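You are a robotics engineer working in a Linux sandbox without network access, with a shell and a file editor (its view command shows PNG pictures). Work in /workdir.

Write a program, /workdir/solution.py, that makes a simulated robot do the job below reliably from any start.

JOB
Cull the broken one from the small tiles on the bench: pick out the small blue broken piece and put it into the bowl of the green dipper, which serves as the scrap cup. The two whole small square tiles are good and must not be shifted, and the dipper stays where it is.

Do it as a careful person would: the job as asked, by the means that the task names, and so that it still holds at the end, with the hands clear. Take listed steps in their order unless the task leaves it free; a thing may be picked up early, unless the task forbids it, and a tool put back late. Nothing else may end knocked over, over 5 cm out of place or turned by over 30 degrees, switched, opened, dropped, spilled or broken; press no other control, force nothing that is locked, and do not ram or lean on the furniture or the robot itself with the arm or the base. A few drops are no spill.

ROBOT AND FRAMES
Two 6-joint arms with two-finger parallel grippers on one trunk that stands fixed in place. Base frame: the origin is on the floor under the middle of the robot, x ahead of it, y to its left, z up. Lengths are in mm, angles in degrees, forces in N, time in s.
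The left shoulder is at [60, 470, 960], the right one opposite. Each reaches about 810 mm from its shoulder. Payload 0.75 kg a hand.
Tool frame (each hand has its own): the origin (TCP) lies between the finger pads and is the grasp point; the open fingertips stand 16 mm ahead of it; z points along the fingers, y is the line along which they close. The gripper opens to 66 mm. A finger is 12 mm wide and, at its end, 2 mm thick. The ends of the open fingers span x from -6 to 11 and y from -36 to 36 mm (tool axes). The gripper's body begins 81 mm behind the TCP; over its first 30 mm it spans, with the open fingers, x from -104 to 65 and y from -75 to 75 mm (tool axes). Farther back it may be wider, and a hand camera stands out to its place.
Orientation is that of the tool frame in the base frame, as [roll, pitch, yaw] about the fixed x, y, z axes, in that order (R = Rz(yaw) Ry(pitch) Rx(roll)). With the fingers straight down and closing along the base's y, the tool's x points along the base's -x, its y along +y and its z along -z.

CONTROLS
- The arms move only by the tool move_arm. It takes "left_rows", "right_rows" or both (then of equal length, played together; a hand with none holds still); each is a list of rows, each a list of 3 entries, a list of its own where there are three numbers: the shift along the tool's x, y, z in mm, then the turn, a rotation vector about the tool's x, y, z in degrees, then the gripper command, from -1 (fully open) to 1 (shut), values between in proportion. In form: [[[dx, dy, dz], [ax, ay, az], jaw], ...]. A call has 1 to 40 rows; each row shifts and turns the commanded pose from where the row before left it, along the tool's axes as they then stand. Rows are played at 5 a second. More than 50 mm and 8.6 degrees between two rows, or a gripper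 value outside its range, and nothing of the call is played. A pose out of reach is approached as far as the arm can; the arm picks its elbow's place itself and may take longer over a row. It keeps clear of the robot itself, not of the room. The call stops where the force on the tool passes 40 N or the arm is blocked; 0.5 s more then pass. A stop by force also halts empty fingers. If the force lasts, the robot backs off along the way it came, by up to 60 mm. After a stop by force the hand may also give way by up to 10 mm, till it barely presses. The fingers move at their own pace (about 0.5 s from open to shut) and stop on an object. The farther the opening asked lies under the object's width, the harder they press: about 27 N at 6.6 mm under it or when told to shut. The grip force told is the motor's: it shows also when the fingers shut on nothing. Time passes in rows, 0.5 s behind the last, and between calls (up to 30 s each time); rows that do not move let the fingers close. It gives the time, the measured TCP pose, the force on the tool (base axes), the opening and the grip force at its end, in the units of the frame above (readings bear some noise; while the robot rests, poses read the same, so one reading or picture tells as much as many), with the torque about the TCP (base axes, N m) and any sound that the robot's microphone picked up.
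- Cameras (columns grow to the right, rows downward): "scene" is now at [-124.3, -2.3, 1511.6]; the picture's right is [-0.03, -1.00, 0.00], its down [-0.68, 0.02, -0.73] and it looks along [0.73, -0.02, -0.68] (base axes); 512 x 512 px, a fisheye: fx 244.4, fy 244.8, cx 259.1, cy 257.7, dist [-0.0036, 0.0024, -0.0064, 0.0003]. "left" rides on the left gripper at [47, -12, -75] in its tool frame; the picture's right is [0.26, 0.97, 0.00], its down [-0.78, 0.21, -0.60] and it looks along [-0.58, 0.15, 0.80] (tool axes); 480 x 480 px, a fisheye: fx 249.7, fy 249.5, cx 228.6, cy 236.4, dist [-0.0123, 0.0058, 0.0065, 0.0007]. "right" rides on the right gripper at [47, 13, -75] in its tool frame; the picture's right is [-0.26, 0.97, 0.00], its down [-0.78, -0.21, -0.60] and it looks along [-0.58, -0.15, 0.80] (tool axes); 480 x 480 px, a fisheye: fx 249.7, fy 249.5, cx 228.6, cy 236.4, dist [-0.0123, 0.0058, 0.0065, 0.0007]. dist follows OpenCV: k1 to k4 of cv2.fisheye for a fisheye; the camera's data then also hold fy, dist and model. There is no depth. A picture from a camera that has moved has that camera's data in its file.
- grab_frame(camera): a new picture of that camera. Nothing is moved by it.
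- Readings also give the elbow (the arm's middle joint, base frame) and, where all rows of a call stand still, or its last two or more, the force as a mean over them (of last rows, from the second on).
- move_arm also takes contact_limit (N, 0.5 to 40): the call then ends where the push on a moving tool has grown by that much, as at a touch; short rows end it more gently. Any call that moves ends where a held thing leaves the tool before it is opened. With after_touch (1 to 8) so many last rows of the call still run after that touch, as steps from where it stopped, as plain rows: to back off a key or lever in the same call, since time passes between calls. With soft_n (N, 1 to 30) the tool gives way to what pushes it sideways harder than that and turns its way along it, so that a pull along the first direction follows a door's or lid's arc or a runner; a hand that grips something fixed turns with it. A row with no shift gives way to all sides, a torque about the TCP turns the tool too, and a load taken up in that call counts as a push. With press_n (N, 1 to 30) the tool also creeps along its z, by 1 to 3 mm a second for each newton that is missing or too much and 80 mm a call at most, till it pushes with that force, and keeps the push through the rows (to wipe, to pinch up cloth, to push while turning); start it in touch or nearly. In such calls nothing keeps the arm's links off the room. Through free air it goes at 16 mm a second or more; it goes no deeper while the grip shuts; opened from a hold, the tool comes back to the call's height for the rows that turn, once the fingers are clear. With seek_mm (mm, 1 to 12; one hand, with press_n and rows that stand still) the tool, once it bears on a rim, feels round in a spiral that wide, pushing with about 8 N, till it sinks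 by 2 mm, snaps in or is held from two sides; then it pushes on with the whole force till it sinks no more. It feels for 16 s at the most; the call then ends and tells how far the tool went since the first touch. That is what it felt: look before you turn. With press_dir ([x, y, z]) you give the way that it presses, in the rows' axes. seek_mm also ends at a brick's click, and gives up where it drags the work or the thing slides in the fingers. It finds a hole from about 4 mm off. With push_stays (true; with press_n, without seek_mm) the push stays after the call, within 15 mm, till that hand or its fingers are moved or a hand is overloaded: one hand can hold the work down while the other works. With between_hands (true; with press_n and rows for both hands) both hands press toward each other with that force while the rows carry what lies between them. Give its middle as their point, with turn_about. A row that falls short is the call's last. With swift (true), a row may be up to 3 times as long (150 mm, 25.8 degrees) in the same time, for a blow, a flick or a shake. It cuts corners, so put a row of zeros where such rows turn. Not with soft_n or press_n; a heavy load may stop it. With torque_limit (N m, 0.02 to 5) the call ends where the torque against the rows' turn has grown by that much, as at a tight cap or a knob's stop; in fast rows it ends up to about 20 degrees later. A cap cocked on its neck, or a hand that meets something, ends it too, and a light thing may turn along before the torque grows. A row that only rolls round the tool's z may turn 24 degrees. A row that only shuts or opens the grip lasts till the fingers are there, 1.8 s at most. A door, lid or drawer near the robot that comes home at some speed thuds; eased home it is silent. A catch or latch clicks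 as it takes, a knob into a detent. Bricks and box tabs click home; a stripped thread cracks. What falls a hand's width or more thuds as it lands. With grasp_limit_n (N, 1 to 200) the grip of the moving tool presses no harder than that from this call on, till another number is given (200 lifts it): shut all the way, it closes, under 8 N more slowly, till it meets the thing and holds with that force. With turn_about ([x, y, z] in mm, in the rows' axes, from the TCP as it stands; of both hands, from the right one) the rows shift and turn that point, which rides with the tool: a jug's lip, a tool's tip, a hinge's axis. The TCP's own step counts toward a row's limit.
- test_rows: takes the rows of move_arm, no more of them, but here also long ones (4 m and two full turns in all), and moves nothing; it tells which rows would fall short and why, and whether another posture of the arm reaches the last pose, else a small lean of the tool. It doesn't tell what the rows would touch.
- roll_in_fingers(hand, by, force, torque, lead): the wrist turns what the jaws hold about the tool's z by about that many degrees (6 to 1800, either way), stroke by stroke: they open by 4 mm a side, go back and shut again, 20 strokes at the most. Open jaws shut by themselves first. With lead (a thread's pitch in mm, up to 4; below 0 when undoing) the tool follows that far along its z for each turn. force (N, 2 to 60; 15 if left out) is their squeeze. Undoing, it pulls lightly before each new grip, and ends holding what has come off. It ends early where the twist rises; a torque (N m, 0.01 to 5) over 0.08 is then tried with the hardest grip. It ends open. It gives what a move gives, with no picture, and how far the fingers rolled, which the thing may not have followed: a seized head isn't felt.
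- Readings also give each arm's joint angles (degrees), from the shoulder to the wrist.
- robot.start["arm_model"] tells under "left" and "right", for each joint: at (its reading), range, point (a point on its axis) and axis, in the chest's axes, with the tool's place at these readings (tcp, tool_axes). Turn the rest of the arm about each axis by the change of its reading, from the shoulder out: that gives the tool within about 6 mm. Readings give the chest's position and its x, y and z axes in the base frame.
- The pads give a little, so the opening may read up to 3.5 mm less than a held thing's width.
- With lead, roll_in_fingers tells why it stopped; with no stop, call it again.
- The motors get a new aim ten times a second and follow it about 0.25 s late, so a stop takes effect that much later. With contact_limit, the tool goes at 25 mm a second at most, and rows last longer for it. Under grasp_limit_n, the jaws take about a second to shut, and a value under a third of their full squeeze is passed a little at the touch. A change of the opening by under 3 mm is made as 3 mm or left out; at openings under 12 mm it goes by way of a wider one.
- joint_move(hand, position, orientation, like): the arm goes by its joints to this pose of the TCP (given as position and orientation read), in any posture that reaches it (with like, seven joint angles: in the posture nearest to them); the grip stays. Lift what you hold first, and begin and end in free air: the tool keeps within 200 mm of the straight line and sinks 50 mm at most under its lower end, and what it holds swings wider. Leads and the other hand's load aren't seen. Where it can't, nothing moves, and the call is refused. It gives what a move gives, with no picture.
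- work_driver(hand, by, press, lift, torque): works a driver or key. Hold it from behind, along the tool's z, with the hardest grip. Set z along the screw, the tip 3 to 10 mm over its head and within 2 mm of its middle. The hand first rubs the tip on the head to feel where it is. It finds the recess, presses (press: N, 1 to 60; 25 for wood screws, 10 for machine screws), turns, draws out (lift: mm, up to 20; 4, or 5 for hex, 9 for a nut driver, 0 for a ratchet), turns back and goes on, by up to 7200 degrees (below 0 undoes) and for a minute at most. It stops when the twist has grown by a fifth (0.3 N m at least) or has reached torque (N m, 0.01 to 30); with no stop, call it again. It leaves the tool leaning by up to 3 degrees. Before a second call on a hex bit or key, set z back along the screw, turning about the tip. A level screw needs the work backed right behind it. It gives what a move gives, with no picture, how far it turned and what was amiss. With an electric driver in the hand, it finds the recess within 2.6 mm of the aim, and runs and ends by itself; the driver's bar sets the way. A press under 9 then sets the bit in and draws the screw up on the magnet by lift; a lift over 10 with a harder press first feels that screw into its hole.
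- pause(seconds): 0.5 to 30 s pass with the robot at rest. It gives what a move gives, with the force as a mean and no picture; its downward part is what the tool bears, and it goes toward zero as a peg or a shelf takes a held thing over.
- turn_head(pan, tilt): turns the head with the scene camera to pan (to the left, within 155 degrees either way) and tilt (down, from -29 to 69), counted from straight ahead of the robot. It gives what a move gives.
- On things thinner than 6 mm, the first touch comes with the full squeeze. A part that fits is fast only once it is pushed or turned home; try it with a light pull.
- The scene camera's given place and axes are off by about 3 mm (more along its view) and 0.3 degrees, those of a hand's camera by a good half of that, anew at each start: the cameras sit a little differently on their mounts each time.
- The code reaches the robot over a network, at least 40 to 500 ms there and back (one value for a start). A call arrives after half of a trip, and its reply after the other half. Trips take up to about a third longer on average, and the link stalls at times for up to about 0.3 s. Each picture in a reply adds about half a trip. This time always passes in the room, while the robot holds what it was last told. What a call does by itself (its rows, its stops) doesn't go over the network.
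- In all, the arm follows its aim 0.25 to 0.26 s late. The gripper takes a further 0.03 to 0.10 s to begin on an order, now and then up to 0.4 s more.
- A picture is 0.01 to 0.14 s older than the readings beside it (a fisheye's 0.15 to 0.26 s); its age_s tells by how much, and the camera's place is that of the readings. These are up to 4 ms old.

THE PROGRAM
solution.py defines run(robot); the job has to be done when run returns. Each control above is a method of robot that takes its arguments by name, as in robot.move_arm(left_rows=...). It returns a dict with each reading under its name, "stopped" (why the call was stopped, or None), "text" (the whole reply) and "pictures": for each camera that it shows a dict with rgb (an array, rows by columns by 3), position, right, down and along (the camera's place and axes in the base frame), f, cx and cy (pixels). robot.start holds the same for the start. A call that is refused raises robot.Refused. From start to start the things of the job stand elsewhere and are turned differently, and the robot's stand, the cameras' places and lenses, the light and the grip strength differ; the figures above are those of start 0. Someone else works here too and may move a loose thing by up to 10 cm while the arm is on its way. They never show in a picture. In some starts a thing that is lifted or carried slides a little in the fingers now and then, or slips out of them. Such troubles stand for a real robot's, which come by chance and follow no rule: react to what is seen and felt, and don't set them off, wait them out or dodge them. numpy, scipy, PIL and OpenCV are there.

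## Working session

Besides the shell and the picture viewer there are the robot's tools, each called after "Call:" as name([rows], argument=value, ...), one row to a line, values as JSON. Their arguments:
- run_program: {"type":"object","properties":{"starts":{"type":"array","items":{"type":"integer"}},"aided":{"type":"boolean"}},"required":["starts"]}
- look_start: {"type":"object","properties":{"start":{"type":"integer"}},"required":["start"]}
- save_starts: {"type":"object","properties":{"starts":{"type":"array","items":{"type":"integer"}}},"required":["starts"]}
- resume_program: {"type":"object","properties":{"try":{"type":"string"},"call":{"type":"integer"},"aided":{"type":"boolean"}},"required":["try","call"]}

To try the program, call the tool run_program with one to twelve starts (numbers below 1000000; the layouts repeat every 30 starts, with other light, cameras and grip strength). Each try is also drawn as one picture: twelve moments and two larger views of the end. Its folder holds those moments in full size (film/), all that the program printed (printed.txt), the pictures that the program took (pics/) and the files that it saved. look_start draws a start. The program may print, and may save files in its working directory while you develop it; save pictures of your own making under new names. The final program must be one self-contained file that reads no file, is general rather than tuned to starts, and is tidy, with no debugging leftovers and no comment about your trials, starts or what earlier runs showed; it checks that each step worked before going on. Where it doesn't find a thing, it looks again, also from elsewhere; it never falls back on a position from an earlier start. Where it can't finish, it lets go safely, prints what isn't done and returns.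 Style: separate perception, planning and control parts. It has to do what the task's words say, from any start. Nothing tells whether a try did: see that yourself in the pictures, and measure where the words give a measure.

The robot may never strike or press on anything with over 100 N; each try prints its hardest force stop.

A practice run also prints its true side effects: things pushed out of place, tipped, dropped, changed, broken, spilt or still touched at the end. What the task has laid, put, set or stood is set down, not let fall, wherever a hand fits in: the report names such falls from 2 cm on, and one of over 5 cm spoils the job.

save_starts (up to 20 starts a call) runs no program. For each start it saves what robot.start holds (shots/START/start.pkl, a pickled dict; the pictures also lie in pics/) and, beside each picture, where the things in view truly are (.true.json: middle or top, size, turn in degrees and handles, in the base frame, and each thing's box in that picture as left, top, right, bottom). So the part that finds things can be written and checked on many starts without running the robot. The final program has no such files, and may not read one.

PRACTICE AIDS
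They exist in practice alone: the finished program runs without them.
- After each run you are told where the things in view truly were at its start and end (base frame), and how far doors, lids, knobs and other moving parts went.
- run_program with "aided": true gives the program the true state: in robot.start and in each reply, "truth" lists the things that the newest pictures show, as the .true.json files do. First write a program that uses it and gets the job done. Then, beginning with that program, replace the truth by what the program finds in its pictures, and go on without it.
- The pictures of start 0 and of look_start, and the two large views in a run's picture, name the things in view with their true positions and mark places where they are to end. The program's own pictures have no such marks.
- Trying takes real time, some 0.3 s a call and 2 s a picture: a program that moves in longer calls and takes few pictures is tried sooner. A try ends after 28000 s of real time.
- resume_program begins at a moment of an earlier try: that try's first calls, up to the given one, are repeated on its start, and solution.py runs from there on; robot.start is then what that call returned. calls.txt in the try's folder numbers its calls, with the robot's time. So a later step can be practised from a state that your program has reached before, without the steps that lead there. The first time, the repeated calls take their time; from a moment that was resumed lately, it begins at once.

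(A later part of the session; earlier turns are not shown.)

```bash
cd /workdir; cat dev/p0_head.py dev/p2_plan.py
```

```text
"""Cull the blue broken tile piece into the bowl of the green dipper.

The bowl's mouth is hardly wider than the piece, so a hand that holds the piece by
its edges cannot reach in. One hand therefore lifts it by its edges, the other takes
it over by its faces and lowers it end first to the bottom of the bowl.

Lengths are in mm. A pose is a 4 x 4 matrix, in the base frame unless named otherwise.
"""
import itertools
from dataclasses import dataclass, replace

import cv2
import numpy as np
from scipy.optimize import least_squares, minimize
from scipy.spatial.transform import Rotation

# ----------------------------------------------------------------------------------
# Shapes and geometry
# ----------------------------------------------------------------------------------

AHEAD, LEFT, UP = np.eye(3)
BENCH_Z = 850.0
TILES_Z = BENCH_Z + 32  # the top of the two stacked tiles
TILE_WIDTH = 100.0

# The piece is a prism. Its frame: the origin is the centre of mass, x runs along the
# long side to the sharp corner, y across to the blunt corner, z through the faces.
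PIECE_OUTLINE = np.array([(-30.6, -17.6), (34.7, -17.6), (12.0, 26.0), (-23.0, 15.8)])
PIECE_THICKNESS = 18.0
PIECE_CORNERS = np.array([(x, y, side * PIECE_THICKNESS / 2)
                          for side in (-1, 1) for x, y in PIECE_OUTLINE])
PIECE_SIDES = np.roll(PIECE_OUTLINE, -1, 0) - PIECE_OUTLINE
PIECE_NORMALS = np.array([(0, 0, -1), (0, 0, 1)]
                         + [np.array([dy, -dx, 0]) / np.hypot(dx, dy) for dx, dy in PIECE_SIDES])
PIECE_FACE_DISTANCES = (PIECE_CORNERS @ PIECE_NORMALS.T).max(0)
# Each edge: its two corners and its two faces.
PIECE_EDGES = np.array([edge for i in range(4) for edge in (
    (i, (i + 1) % 4, 0, 2 + i), (4 + i, 4 + (i + 1) % 4, 1, 2 + i), (i, 4 + i, 2 + i, 2 + (i - 1) % 4))])

# The bowl's frame: the origin is the middle of the mouth, z points out of it.
MOUTH_RADIUS = 38.0
CIRCLE = np.array([(np.cos(a), np.sin(a), 0) for a in np.arange(72) * np.pi / 36])
RIM = MOUTH_RADIUS * CIRCLE
BOWL_RADIUS = 46.0
BOWL_INSIDE = np.array([(38, 0), (42, -14), (44, -30), (43, -44), (38, -55), (32, -60),
                        (24, -63), (0, -63)], float)
BELLY_DEPTH = 32.0
MOUTH_Z = BENCH_Z + 70

FULL_OPENING = 66.0
FINGER_TIP = 16.0
PAD_X = 3.0
CAMERA = np.array([47.0, 0.0, -75.0])


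def finger_section(back):
    """A finger's half width and thickness, this far behind its tip."""
    return 6 + 0.22 * back, np.minimum(2 + 0.38 * back, 22)


def unit(v):
    v = np.asarray(v, float)
    return v / (np.linalg.norm(v, axis=-1, keepdims=True) + 1e-12)


def make_pose(rotation=np.eye(3), position=(0, 0, 0)):
    pose = np.eye(4)
    pose[:3, :3], pose[:3, 3] = rotation, position
    return pose


def axes_from(z, x):
    """The rotation with this z axis whose x axis is as near to x as can be."""
    z = unit(z)
    y = unit(np.cross(z, x))
    return np.column_stack([np.cross(y, z), y, z])


def turn(vector):
    return Rotation.from_rotvec(vector).as_matrix()


def turn_between(a, b):
    """The rotation vector, in base axes, that takes pose a's axes to pose b's."""
    return Rotation.from_matrix(b[:3, :3] @ a[:3, :3].T).as_rotvec()


def degrees_between(a, b):
    return np.degrees(np.linalg.norm(turn_between(a, b)))


def turn_onto(a, b):
    """The smallest rotation vector that takes direction a to direction b."""
    return unit(np.cross(a, b)) * angle_between(a, b)


def nudged(pose, shift=(0, 0, 0), rotation=(0, 0, 0)):
    """The pose shifted, and turned about its own origin, along the base axes."""
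    return make_pose(turn(rotation) @ pose[:3, :3], pose[:3, 3] + shift)


def transform(pose, points):
    return np.asarray(points, float) @ pose[:3, :3].T + pose[:3, 3]


def angle_between(a, b):
    return np.arccos(np.clip(unit(a) @ unit(b), -1, 1))


def distance(a, b):
    return np.linalg.norm(a[:3, 3] - b[:3, 3])


def levelled(piece):
    """The pose of a resting piece, without the slight tilt that comes of the camera's error."""
    down = piece[:3, :3] @ PIECE_NORMALS[(PIECE_NORMALS @ piece[2, :3]).argmin()]
    return nudged(piece, rotation=turn_onto(down, -UP)) if angle_between(down, -UP) < 0.22 else piece


# ----------------------------------------------------------------------------------
# Planning
# ----------------------------------------------------------------------------------

LOOKING_Z = 975.0
HANDOVER_Z = 995.0
TRAVEL_Z = 1020.0
FACE_OPENING = 52.0
NARROW_OPENING = 34.0
RELEASE_PLAY = 7.0
TIP_CLEARANCE = 6.0
FLOOR_GAP = 6.0
LEAST_DEPTH = 1.0  # of the piece's centre under the bowl's mouth when it is let go
LEAST_ROOM = 3.0  # at the bowl's rim
BODY_ROOM = 21.0
FOREARM_ROOM = 62.0
ROOM_IN_RESERVE = 18.0
LEAST_SPARE = 9.0  # of the arm's reach
EASY_SPARE = 26.0  # with less, the joints' friction reads as a large force on the tool
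DETOUR_COST = 120.0  # of a grip from which the piece has to be laid down and taken again

# Where the fingers can span the lying piece: the middle, the heading of the gap between them, the width.
SHORT_SPAN = (10.0, 4.2, 0), 0.0, 43.6  # from the long side to the blunt corner
LONG_SPAN = (-2.8, 7.7, 0), 1.7, 50.0  # from end to end

# The hand behind its fingers, in the tool frame: knuckles, rail, camera and the box opposite.
HAND_BODY = np.array([(0, y, -45) for y in (-58, 58)]
                     + list(itertools.product((-20, 20), (-76, -38, 0, 38, 76), (-73, -105)))
                     + list(itertools.product((65,), (-20, 20), (-70, -100)))
                     + list(itertools.product((-104, -65), (-22, 22), (-85, -130))), float)


class Surroundings:
    """What the arms keep clear of, as upright blocks with rounded corners."""

    # Each block: x, y, half length, half width, heading, corner radius, top.
    BENCH = np.array([(0, 0, 2000, 2000, 0, 0, BENCH_Z)])
    # Measured from the middle of the stacked tiles.
    WORKPLACE = np.array([
        (0, 0, 50, 50, 0, 0, TILES_Z),                       # the tiles
        (288, -5, 164, 328, 0, 0, 974),                      # the upturned tray
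        (250, -40, 0, 0, 0, 170, 998),                       # the lid on it
        (110, -67, 125, 13, 1.13, 0, 1015),                  # the stick on the lid
        (330, 100, 160, 400, 0, 0, 1050),                    # the things farther back
        (33, 577, 0, 0, 0, 210, 997),                        # the basin
        (-25, 404, 55, 5, -0.17, 12, 1068),                  # its handle
        (-62, 430, 0, 0, 0, 16, 1091)])                      # the ladle in it

    def __init__(self):
        self.tiles = None
        self.blocks = self.fixed = self.BENCH

    def place_tiles(self, tiles):
        self.tiles = tiles
        self.blocks = self.fixed = np.vstack([self.BENCH, self.WORKPLACE + np.r_[tiles[:2], np.zeros(5)]])

    def place_dipper(self, bowl):
        belly, lean = transform(bowl, -BELLY_DEPTH * UP), bowl[:3, 2] * (1, 1, 0)
        handle = belly + 85 * unit(lean)
        self.blocks = np.vstack([
            self.fixed,
            (*belly[:2], 0, 0, 0, BOWL_RADIUS + 3, bowl[2, 3] + MOUTH_RADIUS * np.linalg.norm(lean)),
            (*handle[:2], 60, 14, np.arctan2(lean[1], lean[0]), 0, BENCH_Z + 40)])

    def clearance(self, points, first_block=0):
        """How far each point is from the nearest block."""
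        x, y, length, width, heading, radius, top = self.blocks[first_block:].T
        local = ((points[:, :1] - x) + 1j * (points[:, 1:2] - y)) * np.exp(-1j * heading)
        beside = self._outside(np.abs(local.real) - length, np.abs(local.imag) - width) - radius
        return self._outside(beside, points[:, 2:] - top).min(1)

    @staticmethod
    def _outside(a, b):
        return np.hypot(np.maximum(a, 0), np.maximum(b, 0)) + np.minimum(np.maximum(a, b), 0)


class Kinematics:
    """Tells how comfortably an arm, elbow up, reaches a pose of its tool."""

    def __init__(self, model, chest, surroundings):
        shoulder, elbow, wrist = np.array(model["point"])[[1, 3, 5]]
        self.surroundings = surroundings
        self.shoulder = shoulder + chest
        self.side = np.sign(shoulder[1])
        self.upper = np.linalg.norm(elbow - shoulder)
        self.fore = np.linalg.norm(wrist - elbow)
        self.hand = np.linalg.norm(model["tcp"] - wrist)

    def _links(self, tool):
        """From shoulder to wrist, the elbow's axis, and the forearm's direction."""
        to_wrist = tool[:3, 3] - self.hand * tool[:3, 2] - self.shoulder
        span, across = np.linalg.norm(to_wrist), unit(np.cross(UP, to_wrist))
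        cosine = min((span ** 2 + self.fore ** 2 - self.upper ** 2) / (2 * span * self.fore), 1)
        forearm = (cosine * to_wrist + np.sqrt(1 - cosine ** 2) * np.cross(across, to_wrist)) / span
        return to_wrist, across, forearm

    def posture(self, tool):
        """Reach to spare in mm, and the wrist's twist, bend and roll in degrees."""
        to_wrist, across, forearm = self._links(tool)
        hinge = unit(np.cross(forearm, tool[:3, 2]))
        twist = np.arctan2(np.cross(across, hinge) @ forearm, across @ hinge)
        roll = np.arctan2(np.cross(hinge, tool[:3, 1]) @ tool[:3, 2], hinge @ tool[:3, 1])
        bend = angle_between(forearm, tool[:3, 2])
        return (self.upper + self.fore - np.linalg.norm(to_wrist), *np.degrees([twist, bend, roll]))

    def elevation(self, tool):
        """The upper arm's angle above the level."""
        to_wrist, across, forearm = self._links(tool)
        upper = to_wrist - self.fore * forearm
        return np.arctan2(upper[2], upper @ np.cross(across, UP))

    def swung(self, tool, angle):
        """Where the tool gets to if the shoulder alone raises the arm by this angle."""
        return make_pose(turn(-angle * self._links(tool)[1]), self.shoulder) @ nudged(tool, -self.shoulder)

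    def shoulder_torque(self, tool, force, moment):
        """The torque in N m with which this load on the tool would raise the arm."""
        return -(np.cross(tool[:3, 3] - self.shoulder, force) / 1000 + moment) @ self._links(tool)[1]

    def room(self, tool):
        """How much more room than they need the hand's body and the forearm have."""
        to_wrist, _, forearm = self._links(tool)
        along = self.shoulder + to_wrist - np.linspace(0, self.fore, 16)[:, None] * forearm
        return (self.surroundings.clearance(transform(tool, HAND_BODY)).min() - BODY_ROOM,
                self.surroundings.clearance(along).min() - FOREARM_ROOM)

    def passes(self, poses):
        """Whether the arm gets through these poses, if need be with less room than it likes."""
        return all(min(self.room(pose)) > -ROOM_IN_RESERVE for pose in poses)

    def margins(self, tool, spare_wanted):
        """How far the pose is from each of the arm's limits and from the things around."""
        spare, twist, bend, roll = self.posture(tool)
        return np.r_[spare - spare_wanted, 75 - abs(twist), bend - 22, 118 - bend, 160 - abs(roll),
                     self.room(tool)]

    def strain(self, tool, spare_wanted=25):
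        """Zero for a pose well within reach and clear of things, growing with what it lacks."""
        return np.maximum(-self.margins(tool, spare_wanted), 0).sum()

    def awkwardness(self, tool):
        """By how many degrees the wrist leaves the range where it can follow any small correction."""
        _, twist, bend, roll = self.posture(tool)
        return np.maximum([abs(twist) - 50, 42 - bend, abs(roll) - 135], 0)

    def within_reach(self, tool, spare=EASY_SPARE):
        """The pose, drawn towards the shoulder if the arm would have less reach to spare."""
        to_wrist = self._links(tool)[0]
        excess = np.linalg.norm(to_wrist) - (self.upper + self.fore - spare)
        return nudged(tool, -unit(to_wrist) * max(excess, 0))

    def turning_points(self, start, goal):
        """Poses on the way that keep the wrist from rolling through its end stop."""
        first, last = self.posture(start)[3], self.posture(goal)[3]
        if abs(last - first) < 120:
            return []
        z = unit(start[:3, 2] + goal[:3, 2])
        middle = make_pose(axes_from(z, start[:3, 0]), (start[:3, 3] + goal[:3, 3]) / 2)
        roll = np.radians((first + last) / 2 - self.posture(middle)[3])
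        return [nudged(middle, rotation=z * roll)]

    def path(self, start, goals, pace):
        """Poses at most pace mm apart that lead through the goals, easing off at each."""
        poses = []
        for goal in goals:
            shift, swing = (goal - start)[:3, 3], turn_between(start, goal)
            count = max(distance(start, goal) / pace, degrees_between(start, goal) / 8)
            share = np.linspace(0, 1, int(np.ceil(1.25 * count)) + 2)[1:]
            share -= 0.25 * np.sin(2 * np.pi * share) / (2 * np.pi)
            spare = np.clip(min(self.posture(start)[0], self.posture(goal)[0]), LEAST_SPARE, EASY_SPARE)
            poses += [self.within_reach(nudged(start, shift * s, swing * s), spare) for s in share]
            start = poses[-1]
        return poses

    def outward(self, place):
        """The level direction from the shoulder to a place."""
        return unit((place - self.shoulder) * (1, 1, 0))

    def leaning(self, place, lean, roll):
        """Tool axes that lean away from the shoulder; unrolled, the camera is on the near side."""
        outward = self.outward(place)
        return axes_from(outward * np.sin(lean) - UP * np.cos(lean), -outward) @ turn(UP * roll)

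    def parking_pose(self):
        return make_pose(axes_from(-UP, -AHEAD), (280, 270 * self.side, 1140))


@dataclass
class Grip:
    """How the fingers take the piece, in the piece's frame."""
    pose: np.ndarray  # of the tool
    closing: np.ndarray  # the direction along which they close
    width: float  # of the piece between them
    opening: float  # before they close

    @property
    def by_faces(self):
        return self.closing[2] != 0

    def seated(self, held):
        """The piece's pose in the tool frame once the pads have squared and centred it."""
        closing = held[:3, :3] @ self.closing
        held = nudged(held, rotation=turn_onto(closing, LEFT * np.sign(closing[1])))
        across = transform(held, PIECE_CORNERS)[:, 1]
        return nudged(held, -LEFT * (across.min() + across.max()) / 2)


def backed_off(tool, gap):
    return nudged(tool, -gap * tool[:3, 2])


def raised_to(tool, z):
    return nudged(tool, UP * max(z - tool[2, 3], 0))


def finger_points(opening):
    """Points along the edges of both fingers, in the tool frame."""
    back = np.arange(0, 72, 3.0)
    half_width, thickness = finger_section(back)
    return np.vstack([np.column_stack([PAD_X + edge * half_width,
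                                       side * (opening / 2 + outer * thickness),
                                       FINGER_TIP - back])
                      for side in (-1, 1) for edge in (-1, 1) for outer in (0, 1)])


def edge_grip(face, camera_side, lean, slant, span=SHORT_SPAN):
    """On two edges of the piece that lies with this face up, the fingertips just short of the other."""
    middle, heading, width = span
    z = np.array([-np.sin(lean), 0, -face * np.cos(lean)])
    axes = turn(UP * heading)
    rotation = axes @ turn(AHEAD * face * slant) @ axes_from(z, AHEAD * camera_side)
    # A slanted hand also steps to the side that its body leans to, as far as the opening lets it.
    middle = middle - axes[:, 1] * np.sign(slant) * ((FULL_OPENING - width) / 2 - TIP_CLEARANCE)
    pose = make_pose(rotation, middle - rotation @ (PAD_X, 0, FINGER_TIP - 6))
    lowest = (transform(pose, finger_points(FULL_OPENING))[:, 2] * face).min()
    pose = nudged(pose, UP * face * (TIP_CLEARANCE - PIECE_THICKNESS / 2 - lowest))
    return Grip(pose, axes[:, 1], width, FULL_OPENING)


def face_grip(camera_side, heading=np.radians(14), opening=FACE_OPENING):
    """On both faces, from the wide end, the fingertips just short of the centre of mass."""
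    z = np.array([np.cos(heading), np.sin(heading), 0])
    rotation = axes_from(z, np.cross(UP, z) * camera_side)
    pose = make_pose(rotation, (0, 1, 0) - rotation @ (PAD_X, 0, FINGER_TIP + 5))
    return Grip(pose, UP, PIECE_THICKNESS, opening)


def cheapest(options):
    """The best of options that each begin with their cost."""
    return min(options, key=lambda option: option[0])


def plan_route(kinematics, start, goal, held):
    """Poses that lead up, across and down, just high enough to pass over everything, or None."""
    tips = finger_points(FULL_OPENING)[::24]
    if held is not None:
        tips = np.vstack([tips, transform(held, PIECE_CORNERS)])
    options = []
    for z in np.arange(TRAVEL_Z, 1200, 25):
        first, last = (kinematics.within_reach(raised_to(end, z)) for end in (start, goal))
        stops = [first, *kinematics.turning_points(first, last), last]
        room = min(min(*kinematics.room(pose), kinematics.surroundings.clearance(transform(pose, tips)).min() - 25)
                   for pose in kinematics.path(stops[0], stops[1:], 25))
        options.append((0.05 * z - min(room, 10), stops + [goal]))
        if room > 10:
            break
    route = cheapest(options)[1]
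    return route if kinematics.passes(kinematics.path(route[0], route[1:], 25)) else None


def plan_viewpoint(kinematics, place, look=0):
    """The cost of a tool pose from which the hand's camera looks down on a place, and the pose.

    Each further look prefers another side for the camera.
    """
    sides = (LEFT * kinematics.side, -AHEAD, -LEFT * kinematics.side)
    options = []
    for lean, side, rise in itertools.product(np.radians(np.arange(15, 56, 5)), range(3), (0, 25, 50, 75)):
        z = kinematics.leaning(place, lean, 0)[:, 2]
        tool = make_pose(axes_from(z, sides[side]), place + z * (LOOKING_Z + rise - place[2]) / z[2])
        options.append((kinematics.strain(tool) + 10 * lean + 0.2 * rise + 12 * (side != look % 3), tool))
    return cheapest(options)


def plan_overviews(kinematics):
    """Tool poses from which the hand's camera sees much of the bench."""
    rotation = axes_from(0.35 * AHEAD - UP, LEFT * kinematics.side)
    return [make_pose(rotation, (470, y * kinematics.side, 1130)) for y in (130, 0)]


def plan_bowl_views(kinematics, bowl):
    """The cost of two tool poses side by side that see into the bowl past the fingers, and the poses."""
    sights = 210 * unit([(-0.12, across * kinematics.side, 1) for across in (0.45, -0.33)])
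    options = []
    for lean, roll in itertools.product(np.radians(np.arange(0, 51, 10)), np.radians(np.arange(-150, 151, 30))):
        rotation = kinematics.leaning(bowl[:3, 3], lean, roll)
        tools = [make_pose(rotation, bowl[:3, 3] - rotation @ (sight + CAMERA)) for sight in sights]
        slant = angle_between(-rotation @ sights.sum(0), bowl[:3, 2])
        low = max(990 - min(tool[2, 3] for tool in tools), 0)
        options.append((sum(map(kinematics.strain, tools)) + low + 25 * slant + 4 * abs(roll), tools))
    return cheapest(options)


def leaves_room_for_taker(held, degrees_to_spare=0):
    """Whether a hand that holds the piece so by its edges stays clear of the wide end."""
    return abs(held[1, 0]) < 0.5 and np.degrees(np.arcsin(held[2, 0])) < 3 - degrees_to_spare


def possible_grips(piece):
    """Each grip from above with its cost: by the edges if the piece lies, by the faces if it stands."""
    if abs(piece[2, 2]) > 0.7:
        spans = (SHORT_SPAN, LONG_SPAN)
        for camera_side, lean, slant, span in itertools.product((-1, 1), range(-45, 46, 5), (-5, 0, 5), spans):
            grip = edge_grip(np.sign(piece[2, 2]), camera_side, *np.radians([lean, slant]), span)
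            detour = not leaves_room_for_taker(np.linalg.inv(grip.pose), 15)
            yield abs(lean - 15) + abs(slant) + DETOUR_COST * detour + 40 * (span is LONG_SPAN), grip
    else:
        openings = (FACE_OPENING, NARROW_OPENING)
        for camera_side, heading, opening in itertools.product((-1, 1), range(0, 360, 10), openings):
            grip = face_grip(camera_side, np.radians(heading), opening)
            lean = np.degrees(angle_between((piece @ grip.pose)[:3, 2], -UP))
            if lean < 50:
                yield (lean + FACE_OPENING - opening) / 2 + np.ptp(PIECE_CORNERS @ grip.pose[:3, 0]), grip


def plan_pick(kinematics, piece, failed=()):
    """The cost and the grip for lifting the piece from where it rests, unlike the failed tool poses."""
    piece, options = levelled(piece), []
    for cost, grip in possible_grips(piece):
        tool = piece @ grip.pose
        strain = kinematics.strain(tool, 35) + kinematics.strain(backed_off(tool, 45), 35)
        fingers = transform(tool, finger_points(grip.opening))
        cramp = max(-kinematics.surroundings.clearance(fingers, 1).min(), 0)
        repeats = sum(distance(tool, each) < 30 and degrees_between(tool, each) < 12 for each in failed)
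        roll = abs(kinematics.posture(tool)[3])
        options.append((cost + 3 * strain + 3 * cramp + 30 * repeats + roll / 10, grip))
    return cheapest(options)


def plan_laying_down(kinematics, picker, held, grip):
    """A tool pose that leaves the piece flat on a clear spot, where the picker can take it again."""
    surroundings = kinematics.surroundings
    spots = list(itertools.product(surroundings.tiles[0] + np.arange(-30, 50, 25), range(-270, 131, 20)))
    outline = np.vstack([transform(held, PIECE_CORNERS), finger_points(grip.opening)[::5]])
    # Set down aslant, the piece sinks onto a face when the fingers open.
    if grip.by_faces:
        downs = [(0, (0, side * 0.7, 1)) for side in (-1, 1)]
    else:
        downs = [(abs(tilt), turn(LEFT * np.radians(tilt)) @ held[:3, 2] * np.sign(held[2, 2]))
                 for tilt in (-22, 0, 22)]
    options = []
    for (cost, down), yaw in itertools.product(downs, np.radians(np.arange(0, 360, 24))):
        rotation = turn(UP * yaw) @ turn(turn_onto(down, -UP))
        piece = make_pose(rotation) @ held
        face = np.sign(piece[2, 2])
        flat = turn(turn_onto(face * piece[:3, 2], UP)) @ piece[:3, :3]
        height = BENCH_Z + 3 - transform(piece, PIECE_CORNERS)[:, 2].min()
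        taking = edge_grip(face, 1, np.radians(25), 0).pose
        for x, y in spots:
            tool = make_pose(rotation, (x - piece[0, 3], y - piece[1, 3], height))
            spot = make_pose(flat, (x, y, BENCH_Z + PIECE_THICKNESS / 2))
            cramp = max(15 - surroundings.clearance(transform(tool, outline), 1).min(), 0)
            far = max(25 - picker.posture(spot @ taking)[0], 0)
            options.append((cost + 8 * cramp + 6 * kinematics.strain(tool, 15) + 2 * far, tool, spot))
    options.sort(key=lambda option: option[0])
    return cheapest((cost + plan_pick(picker, spot)[0], tool) for cost, tool, spot in options[:25])[1]


def room_for_fingers(rim, opening):
    """How far each point of the rim (in the tool frame) is from the outside of the fingers."""
    half_width, thickness = finger_section(np.maximum(FINGER_TIP - rim[:, 2], 0))
    beyond = np.column_stack([np.abs(rim[:, 0] - PAD_X) - half_width,
                              np.abs(rim[:, 1]) - opening / 2 - thickness, rim[:, 2] - FINGER_TIP])
    return np.linalg.norm(np.maximum(beyond, 0), axis=1) + np.minimum(beyond[:, :2].max(1), 0)


def room_for_corners(corners, way):
    """How far each corner (in the bowl's frame) passes inside the rim on its way in."""
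    crossing = (corners - corners[:, 2:] * way / way[2])[:, :2]
    slant = unit(crossing) @ way[:2] / way[2]
    return (MOUTH_RADIUS - np.linalg.norm(crossing, axis=1)) / np.hypot(1, slant)


def floor_gap(points):
    """How far each point (in the bowl's frame) is from the floor and the lower wall."""
    section = np.column_stack([np.hypot(points[:, 0], points[:, 1]), points[:, 2]])
    inward = unit(np.diff(BOWL_INSIDE, axis=0))[:, ::-1] * (1, -1)
    gap = ((section[:, None] - BOWL_INSIDE[1:]) * inward).sum(2).min(1)
    return np.maximum(gap, points[:, 2] + 25)


@dataclass
class Lowering:
    """Where the tool lets go, the straight way there, the piece's depth and its room at the rim."""
    tool: np.ndarray
    way: np.ndarray
    depth: float
    room: float
    cost: float = 0.0
    parameters: np.ndarray = None

    def short_of(self, gap):
        return nudged(self.tool, -gap * self.way)

    def will_do(self, reserve=0.0):
        return min(self.depth - LEAST_DEPTH, self.room - LEAST_ROOM) > reserve


def plan_lowering(kinematics, bowl, held, width, earlier=None, rotation=None):
    """A deep and roomy place in the bowl, or None.

    With an earlier plan, the new one keeps near it; with a rotation too, the tool
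    keeps these axes and the earlier way.
    """
    corners = transform(held, PIECE_CORNERS)
    to_bowl, outward = np.linalg.inv(bowl), kinematics.outward(bowl[:3, 3])
    outline, to_handle = (corners[:4] + corners[4:]) / 2, unit(bowl[:3, 2] * (1, 1, 0))
    free = rotation is None

    # x: the piece's place in the bowl, the room left, the tool's lean and roll, the way's lean.
    def lowering(x):
        if free:
            axes = axes_from(np.array([x[4], x[5], -60]), -outward) @ turn(UP * x[6] / 60)
            way = axes @ unit([x[7], x[8], 60])
        else:
            axes, way = rotation, earlier.way
        tool = make_pose(axes, transform(bowl, x[:3]) - axes @ held[:3, 3])
        return Lowering(tool, way, -bowl[2, :3] @ x[:3], x[3])

    def margins(x):
        plan = lowering(x)
        inside = to_bowl @ plan.tool
        placed = transform(inside, corners)
        rim = transform(np.linalg.inv(inside), RIM)
        passing = np.vstack([rim + gap * plan.way @ plan.tool[:3, :3] for gap in (0, 25)])
        values = [room_for_fingers(passing, width + RELEASE_PLAY) - plan.room,
                  room_for_corners(placed, plan.way @ bowl[:3, :3]) - plan.room,
                  floor_gap(placed) - FLOOR_GAP]
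        if free:
            values += [kinematics.margins(plan.short_of(gap), 22) for gap in (0, 45, 90)]
        return np.concatenate(values)

    def cost(x):
        plan = lowering(x)
        value = 0.1 * min(plan.depth - 12, 0) ** 2 - plan.depth + 0.32 * plan.room ** 2 - 8 * plan.room
        # The dipper leans on its handle. It rolls or rocks back unless the piece, landing on its sharp
        # corner, sinks towards the handle, with its blunt corner just missing the wall there.
        aside = bowl[:3, :3] @ x[:3] @ np.cross(UP, to_handle)
        _, sharp, blunt, _ = (transform(plan.tool, outline) - bowl[:3, 3]) @ to_handle
        value += 0.08 * (aside ** 2 + max(sharp + 20, 0) ** 2) + 0.3 * max(abs(blunt - 11) - 7, 0) ** 2
        if free:
            value += ((x[4:6] - 12 * outward[:2]) ** 2).sum() / 250 + x[6] ** 2 / 6000 + x[7:] @ x[7:] / 100
            # The camera has to see into the mouth all the way.
            camera = transform(to_bowl @ plan.tool, CAMERA)
            value += 60 * max(angle_between(camera, UP) - 0.7, 0) ** 2
        return value

    starts = [np.r_[0, 0, -20, 2, 25 * outward[:2], roll, 0, 0] for roll in (-150, -80, 0, 80, 150)]
    bounds = [(-20, 20), (-20, 20), (-45, 10), (1, 13), (-90, 90), (-90, 90), (-180, 180), (-25, 25), (-25, 25)]
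    if not free:
        starts, bounds = [(0, 0, -10, 2), (0, 0, -25, 2)], bounds[:4]
    elif earlier is not None:
        starts = [earlier.parameters, np.r_[0, 0, -20, 2, earlier.parameters[4:7], 0, 0]]
        bounds[6] = earlier.parameters[6] + np.array([-30, 30])
    found = [minimize(cost, x, method="SLSQP", bounds=bounds, constraints={"type": "ineq", "fun": margins},
                      options={"maxiter": 50, "ftol": 0.01, "eps": 0.02}).x for x in starts]
    x = min(found, key=lambda x: cost(x) - 20 * min(margins(x).min(), 0))
    return replace(lowering(x), cost=cost(x), parameters=x) if margins(x).min() > -2 else None


def plan_takings(kinematics, bowl):
    """The face grips with which the arm gets the piece deep enough into the bowl, each after its cost."""
    plans = [(plan_lowering(kinematics, bowl, np.linalg.inv(grip.pose), grip.width), grip)
             for grip in (face_grip(-1), face_grip(1))]
    return [(plan.cost, grip) for plan, grip in plans if plan and plan.will_do(reserve=1)]


def plan_handover(giver, taker, held, takings):
    """The giving tool's pose and the taking grip: low over the bench and easy for both wrists."""
    along = unit((0, -taker.side, -0.9))
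    below = unit(np.cross(along, AHEAD) * -taker.side)
    usual = make_pose(axes_from(below * np.sign(held[2, 2]), along),
                      (giver.surroundings.tiles[0], -20 * taker.side, HANDOVER_Z))
    freedom = Doubt((3, 8, 2), (3, 3, 3), np.eye(3))

    def residuals(x, grip):
        piece = freedom.apply(usual, x)
        giving, taking = piece @ np.linalg.inv(held), piece @ grip.pose
        margins = np.r_[giver.margins(giving, 30), taker.margins(taking, 45),
                        taker.margins(backed_off(taking, 80), 15)] - 10
        return np.r_[x, np.minimum(margins, 0), giver.awkwardness(giving) / 3, taker.awkwardness(taking) / 2]

    options, higher_and_flatter = [], np.array([0, 0, 10, -7 * taker.side, 0, 0])
    for (cost, grip), start in itertools.product(takings, (np.zeros(6), higher_and_flatter)):
        result = least_squares(residuals, start, args=(grip,), max_nfev=25)
        options.append((cost + result.cost / 5, freedom.apply(usual, result.x) @ np.linalg.inv(held), grip))
    return cheapest(options)[1:]
```

View /workdir/runs/029_start1227/film.png

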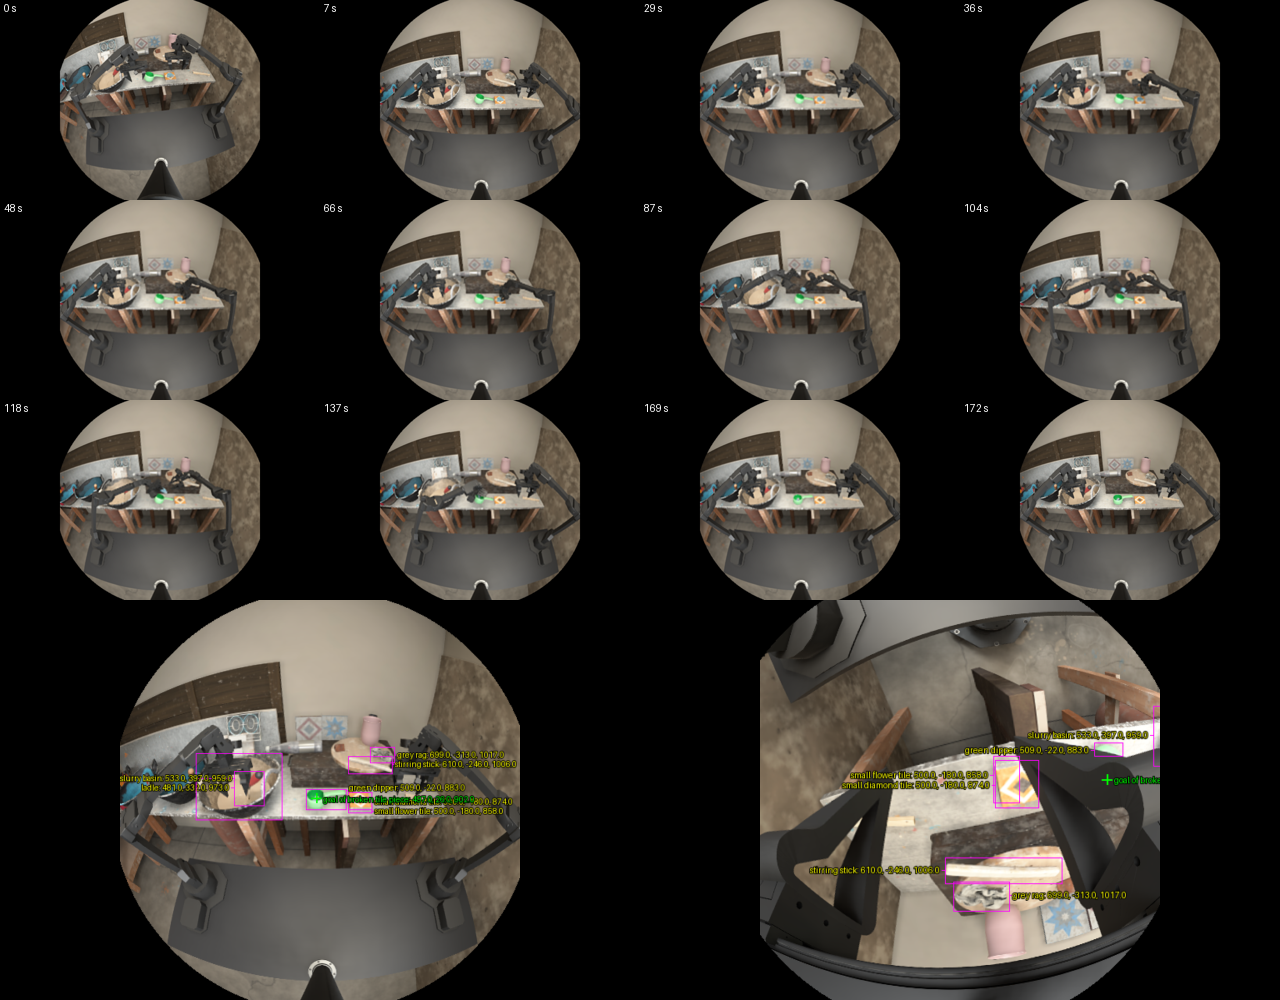

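```bash
cd /workdir; cat dev/p3_ctrl.py
```

```text
# ----------------------------------------------------------------------------------
# Control
# ----------------------------------------------------------------------------------

ATTEMPTS = 12
TRIES_WITH_A_GRIP = 3
LEEWAYS = (0, 0, 0.7, 1.4, 2)  # how much more a hand may be off at each try to line it up
SHOULDER_PLAY = np.radians(1.6)  # a rising aim is at least this far ahead before the shoulder follows
CONTACT_TORQUE = 5.6  # N m at the shoulder; its friction alone stays below that


class Setback(Exception):
    """A step did not work; the job is taken up again from how things stand."""


def require(condition, complaint):
    if not condition:
        raise Setback(complaint)


def sure(sighting, quality=0.5):
    return sighting is not None and sighting.quality >= quality


class Arm:
    """One arm: remembers what it was told, reads where it got to."""

    def __init__(self, robot, name, surroundings):
        self.robot, self.name = robot, name
        self.kinematics = Kinematics(robot.start["arm_model"][name], robot.start["chest position"], surroundings)
        self._read(robot.start)
        self.mount = np.linalg.inv(self.pose) @ View(robot.start["pictures"][name]).pose
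        self.aim = self.pose.copy()
        self.jaw = -1.0
        self.grip = None
        self.held = None  # the piece's pose in the tool frame
        self.tries = 0  # to deliver the piece with this grip
        self.way_in = None  # while the hand is in among things: the direction it came in by
        self.opening_in = FULL_OPENING  # and the opening that there is room for
        self.wound_up = False  # a joint has run into its end stop

    def _read(self, reply):
        angles = reply[self.name + "_orientation"]
        self.pose = make_pose(Rotation.from_euler("xyz", angles, degrees=True).as_matrix(),
                              reply[self.name + "_position"])
        self.opening = reply[self.name + "_width"]
        load = reply[self.name + "_force"], reply[self.name + "_moment"]
        self.bears = self.kinematics.shoulder_torque(self.pose, *load) > CONTACT_TORQUE

    def _play(self, rows):
        for first in range(0, len(rows), 40):
            try:
                reply = self.robot.move_arm(**{self.name + "_rows": rows[first:first + 40]})
                self._read(reply)
                trouble = reply["stopped"]
            except self.robot.Refused as refusal:
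                trouble = refusal
            if trouble:
                self.aim = self.pose.copy()
                raise Setback(f"the {self.name} arm was stopped: {trouble}")
        # Rows that the arm could not follow are lost.
        if "out of reach" in reply["text"] or distance(self.aim, self.pose) > 40:
            self.aim = self.pose.copy()
        if "at its end" in reply["text"] and not self.wound_up:
            self.wound_up = True
            raise Setback(f"a joint of the {self.name} arm is at its end")

    def _still(self, count):
        return [[[0, 0, 0], [0, 0, 0], self.jaw]] * count

    def move(self, *goals, pace=30.0):
        """Go through these poses in straight lines, at most pace mm a row, and come to rest."""
        rows = []
        for pose in self.kinematics.path(self.aim, goals, pace):
            step = np.linalg.inv(self.aim) @ pose
            turned = Rotation.from_matrix(step[:3, :3]).as_rotvec(degrees=True)
            rows.append([step[:3, 3].tolist(), turned.tolist(), self.jaw])
            self.aim = pose
        self._play(rows + self._still(1))

    def travel(self, goal, *onward):
        """Go to a pose over whatever is in the way, gently if the piece is held."""
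        route = plan_route(self.kinematics, self.aim, goal, self.held)
        require(route is not None, f"the {self.name} arm has no clear way")
        self.move(*route, *onward, pace=35 if self.held is None else 20)

    def step(self, shift, rotation=(0, 0, 0), pace=10.0):
        """Move by so much. The shoulder's play is taken up first, or the hand would swerve."""
        at, aimed, wanted = map(self.kinematics.elevation, (self.pose, self.aim, nudged(self.aim, shift, rotation)))
        swing = 0
        if abs(wanted - aimed) > SHOULDER_PLAY / 10:
            swing = max(at + SHOULDER_PLAY - aimed, 0) if wanted > aimed else min(at - aimed, 0)
        ready = self.kinematics.swung(self.aim, swing)
        self.move(ready, nudged(ready, shift, rotation), pace=pace)

    def creep(self, goal, tolerance=1.5, tries=4):
        """Go to a nearby pose slowly, allowing for the way the soft joints trail their aim."""
        for _ in range(tries):
            if distance(self.pose, goal) < tolerance:
                break
            self.step((goal - self.pose)[:3, 3], turn_between(self.pose, goal))
            require(not self.bears, f"the {self.name} hand has come up against something")

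    def advance(self, goal):
        """Go on in till level with a pose or in touch, in ever shorter steps, the last ones straight."""
        for _ in range(10):
            rest = (goal - self.pose)[:3, 3]
            if rest @ self.way_in < 1.2 or self.bears:
                break
            self.step(0.6 * rest if rest @ self.way_in > 4 else 2 * self.way_in)

    def set_opening(self, opening):
        self.jaw = float(np.clip(1 - 2 * opening / FULL_OPENING, -1, 1))
        self._play(self._still(3))

    def take(self, grip, piece):
        """Shut the fingers on the piece, which stands at this pose."""
        held = np.linalg.inv(self.pose) @ piece
        self.set_opening(0)
        require(-5 < self.opening - grip.width < 3, f"the {self.name} hand did not get a proper grip")
        self.grip, self.held, self.tries = grip, grip.seated(held), 0

    def holds(self):
        return self.grip is not None and self.opening > self.grip.width / 2

    def require_hold(self):
        require(self.holds(), f"the piece slipped out of the {self.name} hand")

    def let_go(self):
        self.grip = self.held = None
        self.set_opening(self.opening_in)

    def look(self):
        view = View(self.robot.grab_frame(camera=self.name)["pictures"][self.name], self.opening, self.held)
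        self.pose = view.tool = view.pose @ np.linalg.inv(self.mount)
        return view

    def check_hold(self):
        """Make sure that the piece is still held, and see how far it has slid."""
        self.require_hold()
        view = self.look()
        seen = track_held_piece(view)
        if sure(seen, 0.68):
            self.held = view.held = np.linalg.inv(view.tool) @ seen.pose
        return view

    def back_out(self):
        if self.way_in is not None:
            self.step(-65 * self.way_in, pace=15)
            self.way_in, self.opening_in = None, FULL_OPENING

    def park(self):
        parking = self.kinematics.parking_pose()
        if distance(self.pose, parking) > 30:
            self.travel(parking)

    def unwind(self):
        """Get back to the arm's usual posture, well above everything."""
        self.move(raised_to(self.aim, 1160), pace=20)
        parking = self.kinematics.parking_pose()
        angles = Rotation.from_matrix(parking[:3, :3]).as_euler("xyz", degrees=True)
        try:
            self._read(self.robot.joint_move(
                hand=self.name, position=parking[:3, 3].tolist(), orientation=angles.tolist(),
                like=list(self.robot.start[self.name + "_joint angles"])))
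        except self.robot.Refused as refusal:
            raise Setback(f"the {self.name} arm could not be unwound: {refusal}") from None
        self.aim, self.wound_up = self.pose.copy(), False

    def withdraw(self):
        """Get clear of everything and out of the head's sight; a held piece stays over the bench."""
        if not self.holds() and (self.grip is not None or self.opening < self.opening_in - 3):
            self.let_go()
        self.back_out()
        if self.wound_up:
            self.unwind()
        if self.holds():
            self.move(raised_to(self.aim, TRAVEL_Z + 50), pace=20)
        else:
            self.park()


class Approach:
    """An open hand on its way to a grip on the piece, which it follows with its camera."""

    def __init__(self, arm, grip, piece, track):
        self.arm, self.grip, self.piece, self.track = arm, grip, piece, track
        arm.set_opening(grip.opening)

    def goal(self, gap):
        tool = self.piece @ self.grip.pose
        # Turning the wrist shifts the reading errors, so small turns are left out.
        if degrees_between(tool, self.arm.pose) < (5 if self.grip.by_faces else 2.5):
            tool[:3, :3] = self.arm.pose[:3, :3]
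        return backed_off(tool, gap)

    def is_within(self, gap, tolerance):
        """Look again, and tell whether the tool is as near as this to its goal, along its own axes."""
        seen = self.track(self.arm.look(), self.piece)
        require(sure(seen) and distance(seen.pose, self.piece) < 30, "the piece is no longer where it was")
        self.piece = seen.pose
        miss = transform(np.linalg.inv(self.goal(gap)), self.arm.pose[:3, 3])
        log('      gap', gap, 'miss', miss.round(1))  # DEV
        return (np.abs(miss) < tolerance).all()

    def line_up(self, *gaps):
        """Stop at each of these gaps from the grip, and correct till the fingers are in line."""
        for gap in gaps:
            for leeway in LEEWAYS:
                self.arm.way_in, self.arm.opening_in = self.goal(gap)[:3, 2], self.grip.opening
                self.arm.creep(self.goal(gap))
                if self.is_within(gap, np.add((3.5, 3, 3.5), (gap / 12, gap / 12, gap / 4)) + leeway):
                    break
            else:
                raise Setback(f"the {self.arm.name} hand could not be lined up with the piece")

    def come_down(self):
        """Near what the piece rests on the fingers only go straight in; a miss is put right from higher up."""
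        for leeway in LEEWAYS[1:]:
            self.line_up(25, 12)
            self.arm.advance(self.goal(0))
            if self.is_within(0, np.add((6, 6, 3), leeway)) and not self.arm.bears:
                return
            self.arm.step(-25 * self.arm.way_in)
        raise Setback(f"the {self.arm.name} hand did not come down beside the piece")

    def take(self):
        self.arm.take(self.grip, self.piece)


class Job:
    """The steps of the job, each of which checks its own result."""

    def __init__(self, robot):
        self.robot = robot
        self.surroundings = Surroundings()
        self.arms = [Arm(robot, name, self.surroundings) for name in ("right", "left")]
        self.bowl = None
        self.lifted = False  # the piece has been off the tiles
        self.failed_picks = []  # the tool poses with which the piece could not be lifted
        self.takings = {}  # for each arm, the face grips with which it reaches into the bowl

    def other(self, arm):
        return self.arms[arm is self.arms[0]]

    def holder(self):
        return next((arm for arm in self.arms if arm.holds()), None)

    def movable_arms(self):
        """The arms that may move about: while one holds the piece over the bench, only that one."""
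        return self.arms if self.holder() is None else [self.holder()]

    def withdraw(self):
        for arm in sorted(self.arms, key=Arm.holds):
            arm.withdraw()

    def overviews(self):
        """Pictures of the bench: from the head first, then from the hands."""
        for pan, tilt in ((0, 45), (-25, 55), (25, 35)):
            self.robot.turn_head(pan=pan, tilt=tilt)
            yield View(self.robot.grab_frame(camera="scene")["pictures"]["scene"])
        for arm in self.movable_arms():
            self.other(arm).park()
            for viewpoint in plan_overviews(arm.kinematics):
                arm.travel(viewpoint)
                yield arm.look()

    def search(self, spot, name):
        """The first place that is spotted in the overviews."""
        place = next((place for place in map(spot, self.overviews()) if place is not None), None)
        require(place is not None, f"the {name} is not seen")
        return place

    def survey_bowl(self):
        """Measure the bowl from two sides with a hand's camera; tells whether the piece is in it."""
        upright = make_pose(position=self.search(spot_bowl, "dipper"))
        known = self.bowl if self.bowl is not None and distance(self.bowl, upright) < 30 else upright
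        self.surroundings.place_dipper(known)
        _, viewpoints, arm = cheapest((*plan_bowl_views(arm.kinematics, known), arm)
                                      for arm in self.movable_arms())
        self.other(arm).park()
        views = []
        for viewpoint in viewpoints:
            arm.travel(viewpoint)
            views.append(arm.look())
        seen = find_bowl(views, upright, 25, 22)
        require(sure(seen), "the bowl's mouth cannot be made out")
        self.bowl = seen.pose
        self.surroundings.place_dipper(self.bowl)
        return self.lifted and self.holder() is None and any(piece_in_bowl(view, self.bowl) for view in views)

    def spots_piece_elsewhere(self):
        """Whether the head, with the hands out of its sight, spots the piece away from the bowl."""
        self.withdraw()
        place = spot_piece(next(self.overviews()), 0.1)
        return place is not None and np.linalg.norm((place - self.bowl[:3, 3])[:2]) > 2 * MOUTH_RADIUS

    def track_bowl(self, view, quality):
        """Follow the bowl's place as this hand sees it; its tilt stays as surveyed."""
        seen = find_bowl([view], self.bowl, 12, 2.5)
        require(sure(seen, quality) and distance(seen.pose, self.bowl) < 40, "the bowl is no longer where it was")
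        self.bowl = make_pose(self.bowl[:3, :3], seen.pose[:3, 3])

    def view_piece(self, arm, place):
        """The pose of the piece that was spotted at a place, from near by."""
        self.other(arm).park()
        for look in range(3):
            arm.travel(plan_viewpoint(arm.kinematics, place, look + len(self.failed_picks))[1])
            view = arm.look()
            seen = find_resting_piece(view, place, self.surroundings.tiles)
            if sure(seen, 0.7 - 0.05 * look) and np.linalg.norm((seen.pose[:3, 3] - place)[:2]) < 45:
                return seen.pose
            place = spot_piece(view)
            require(place is not None, "the piece is no longer where it was spotted")
        raise Setback("the piece could not be made out from near by")

    def picking(self, arm, piece):
        """The cost of this arm's lifting the piece, with what follows from it, the grip and the arm."""
        cost, grip = plan_pick(arm.kinematics, piece, self.failed_picks)
        takings = self.takings[arm if grip.by_faces else self.other(arm)]
        return cost + (cheapest(takings)[0] if takings else DETOUR_COST), grip, arm

    def pick(self):
        """Find the piece and lift it with the arm that suits best."""
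        self.withdraw()
        place = self.search(spot_piece, "piece")
        viewer = min(self.arms, key=lambda arm: plan_viewpoint(arm.kinematics, place)[0])
        piece = self.view_piece(viewer, place)
        _, grip, arm = cheapest(self.picking(arm, piece) for arm in self.arms)
        if arm is not viewer:
            piece = self.view_piece(arm, piece[:3, 3])
            _, grip, _ = self.picking(arm, piece)
        tool = piece @ grip.pose
        self.failed_picks.append(tool)  # until it has worked
        require(arm.kinematics.posture(tool)[0] > 0, "the piece is out of reach")
        require(min(arm.kinematics.room(tool)) > -2 * BODY_ROOM, "there is no room for the hand at the piece")
        require(not lies_in_bowl(piece, self.bowl), "the piece seems to be in the bowl already")
        if degrees_between(tool, arm.pose) > 45:
            arm.travel(backed_off(tool, 80))
        approach = Approach(arm, grip, piece, track_resting_piece)
        approach.line_up(45)
        approach.come_down()
        approach.take()
        arm.way_in, self.lifted = -UP, True
        arm.step((-8, 0, 55), pace=20)
        arm.way_in = None
        arm.require_hold()
        self.failed_picks.clear()

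    def lay_down(self, arm):
        """Leave the held piece on a clear spot of the bench."""
        picker = next((each for each in self.arms if self.takings.get(self.other(each))), arm)
        tool = plan_laying_down(arm.kinematics, picker.kinematics, arm.held, arm.grip)
        arm.travel(nudged(tool, UP * 40))
        arm.way_in, arm.opening_in = tool[:3, 2], arm.grip.opening
        arm.advance(tool)
        arm.let_go()
        arm.withdraw()

    def hand_over(self, giver):
        taker = self.other(giver)
        giving, grip = plan_handover(giver.kinematics, taker.kinematics, giver.held, self.takings[taker])
        giver.travel(nudged(giving, UP * 15))
        giver.creep(giving, tolerance=6)
        giver.check_hold()
        piece = giver.pose @ giver.held
        above = piece[:3, 2] * np.sign(piece[2, 2])
        viewpoint = nudged(backed_off(piece @ grip.pose, 85), above * 40)
        taker.travel(backed_off(viewpoint, 60), viewpoint)
        taker.way_in = viewpoint[:3, 2]
        seen = track_piece(taker.look(), piece, 15, 5)
        require(sure(seen), "the taking hand does not see the piece")
        approach = Approach(taker, grip, seen.pose, lambda view, piece: track_piece(view, piece, 5, 3))
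        approach.line_up(60, 30, 0)
        approach.take()
        taker.way_in, giver.way_in, giver.opening_in = None, giver.pose[:3, 2], FULL_OPENING
        giver.let_go()
        giver.withdraw()

    def lowering(self, arm, *earlier):
        plan = plan_lowering(arm.kinematics, self.bowl, arm.held, arm.grip.width, *earlier)
        require(plan is not None, "there is no way into the bowl")
        log('      plan', round(plan.depth, 1), round(plan.parameters[3], 1), np.round(arm.kinematics.posture(plan.tool)), np.round(arm.kinematics.room(plan.tool)))  # DEV
        return plan

    def set_in_bowl(self, arm, plan):
        arm.travel(plan.short_of(95))
        self.track_bowl(arm.check_hold(), 0.25)
        plan = self.lowering(arm, plan)
        arm.way_in, arm.opening_in = plan.way, arm.grip.width + RELEASE_PLAY
        arm.move(plan.short_of(85), pace=20)
        for gap in (70, 45, 20):
            for leeway in LEEWAYS:
                arm.creep(plan.short_of(gap), tries=3)
                self.track_bowl(arm.check_hold(), 0.3)
                plan = self.lowering(arm, plan, arm.pose[:3, :3])
                miss = arm.pose[:3, 3] - plan.short_of(gap)[:3, 3]
                log('      gap', gap, 'miss', (miss @ arm.pose[:3, :3]).round(1))  # DEV
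                if np.linalg.norm(np.cross(miss, plan.way)) < 3.5 + leeway:
                    break
            else:
                raise Setback("the piece could not be lined up with the bowl")
        arm.advance(plan.tool)
        find_bowl([arm.look()], self.bowl, 12, 2.5)  # DEV
        arm.let_go()
        arm.back_out()
        arm.set_opening(FULL_OPENING)
        view = arm.look()
        self.track_bowl(view, 0.3)
        require(piece_in_bowl(view, self.bowl), "the piece is not seen in the bowl")

    def deliver(self):
        """Get the held piece into the bowl, or else lay it down for a better grip."""
        arm = self.holder()
        arm.check_hold()
        arm.tries += 1
        if arm.tries <= TRIES_WITH_A_GRIP:
            if not arm.grip.by_faces and self.takings[self.other(arm)] and leaves_room_for_taker(arm.held):
                self.hand_over(arm)
                arm = self.other(arm)
            plan = arm.grip.by_faces and plan_lowering(arm.kinematics, self.bowl, arm.held, arm.grip.width)
            if plan and plan.will_do():
                self.set_in_bowl(arm, plan)
                return
        self.lay_down(arm)
        raise Setback("the piece had to be laid down, to be taken another way")

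    def attempt(self):
        """Do what is left of the job."""
        self.withdraw()
        if self.surroundings.tiles is None:
            self.surroundings.place_tiles(self.search(spot_tiles, "stack of tiles"))
        if self.survey_bowl() and not self.spots_piece_elsewhere():
            return
        self.takings = {arm: plan_takings(arm.kinematics, self.bowl) for arm in self.arms}
        require(any(self.takings.values()), "neither arm reaches into the bowl")
        if self.holder() is None:
            self.pick()
        self.deliver()
        require(not self.spots_piece_elsewhere(), "the piece is seen outside the bowl")

    def clear_hands(self):
        """Leave the piece on the bench if it is still held, and park both arms."""
        self.withdraw()
        if self.holder() is not None:
            self.lay_down(self.holder())


def succeeds(step, tries):
    for _ in range(tries):
        try:
            step()
            return True
        except Setback as setback:
            print(f"Setback: {setback}.")
    return False


def run(robot):
    job = Job(robot)
    done = succeeds(job.attempt, ATTEMPTS)
    if not succeeds(job.clear_hands, 3):
        print("Not done: the hands could not be brought clear.")
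    print("The broken piece lies in the dipper's bowl." if done
          else "Not done: the broken piece is not in the dipper's bowl.")
```

```bash
cd /workdir; cat > /tmp/m.py <<'E'
import cv2,numpy as np,sys
d='runs/029_start1227/pics/'
ims=[cv2.imread(d+n) for n in ['075_left.png','078_left.png','083_left.png','087_left.png','096_left.png','012_left.png']]
ims=[cv2.resize(i,(600,600),interpolation=cv2.INTER_CUBIC) for i in ims]
cv2.imwrite('v.png',np.vstack([np.hstack(ims[:3]),np.hstack(ims[3:])]))
E
python3 /tmp/m.py; sed -n 72,102p runs/029_start1227/calls.txt | cut -c1-260
```

```text
72 153.9 s move_arm
73 155.4 s move_arm
74 158.3 s move_arm
75 159.9 s move_arm
76 160.1 s grab_frame
77 169.0 s move_arm
78 170.1 s move_arm
79 171.3 s turn_head
80 171.5 s grab_frame
```

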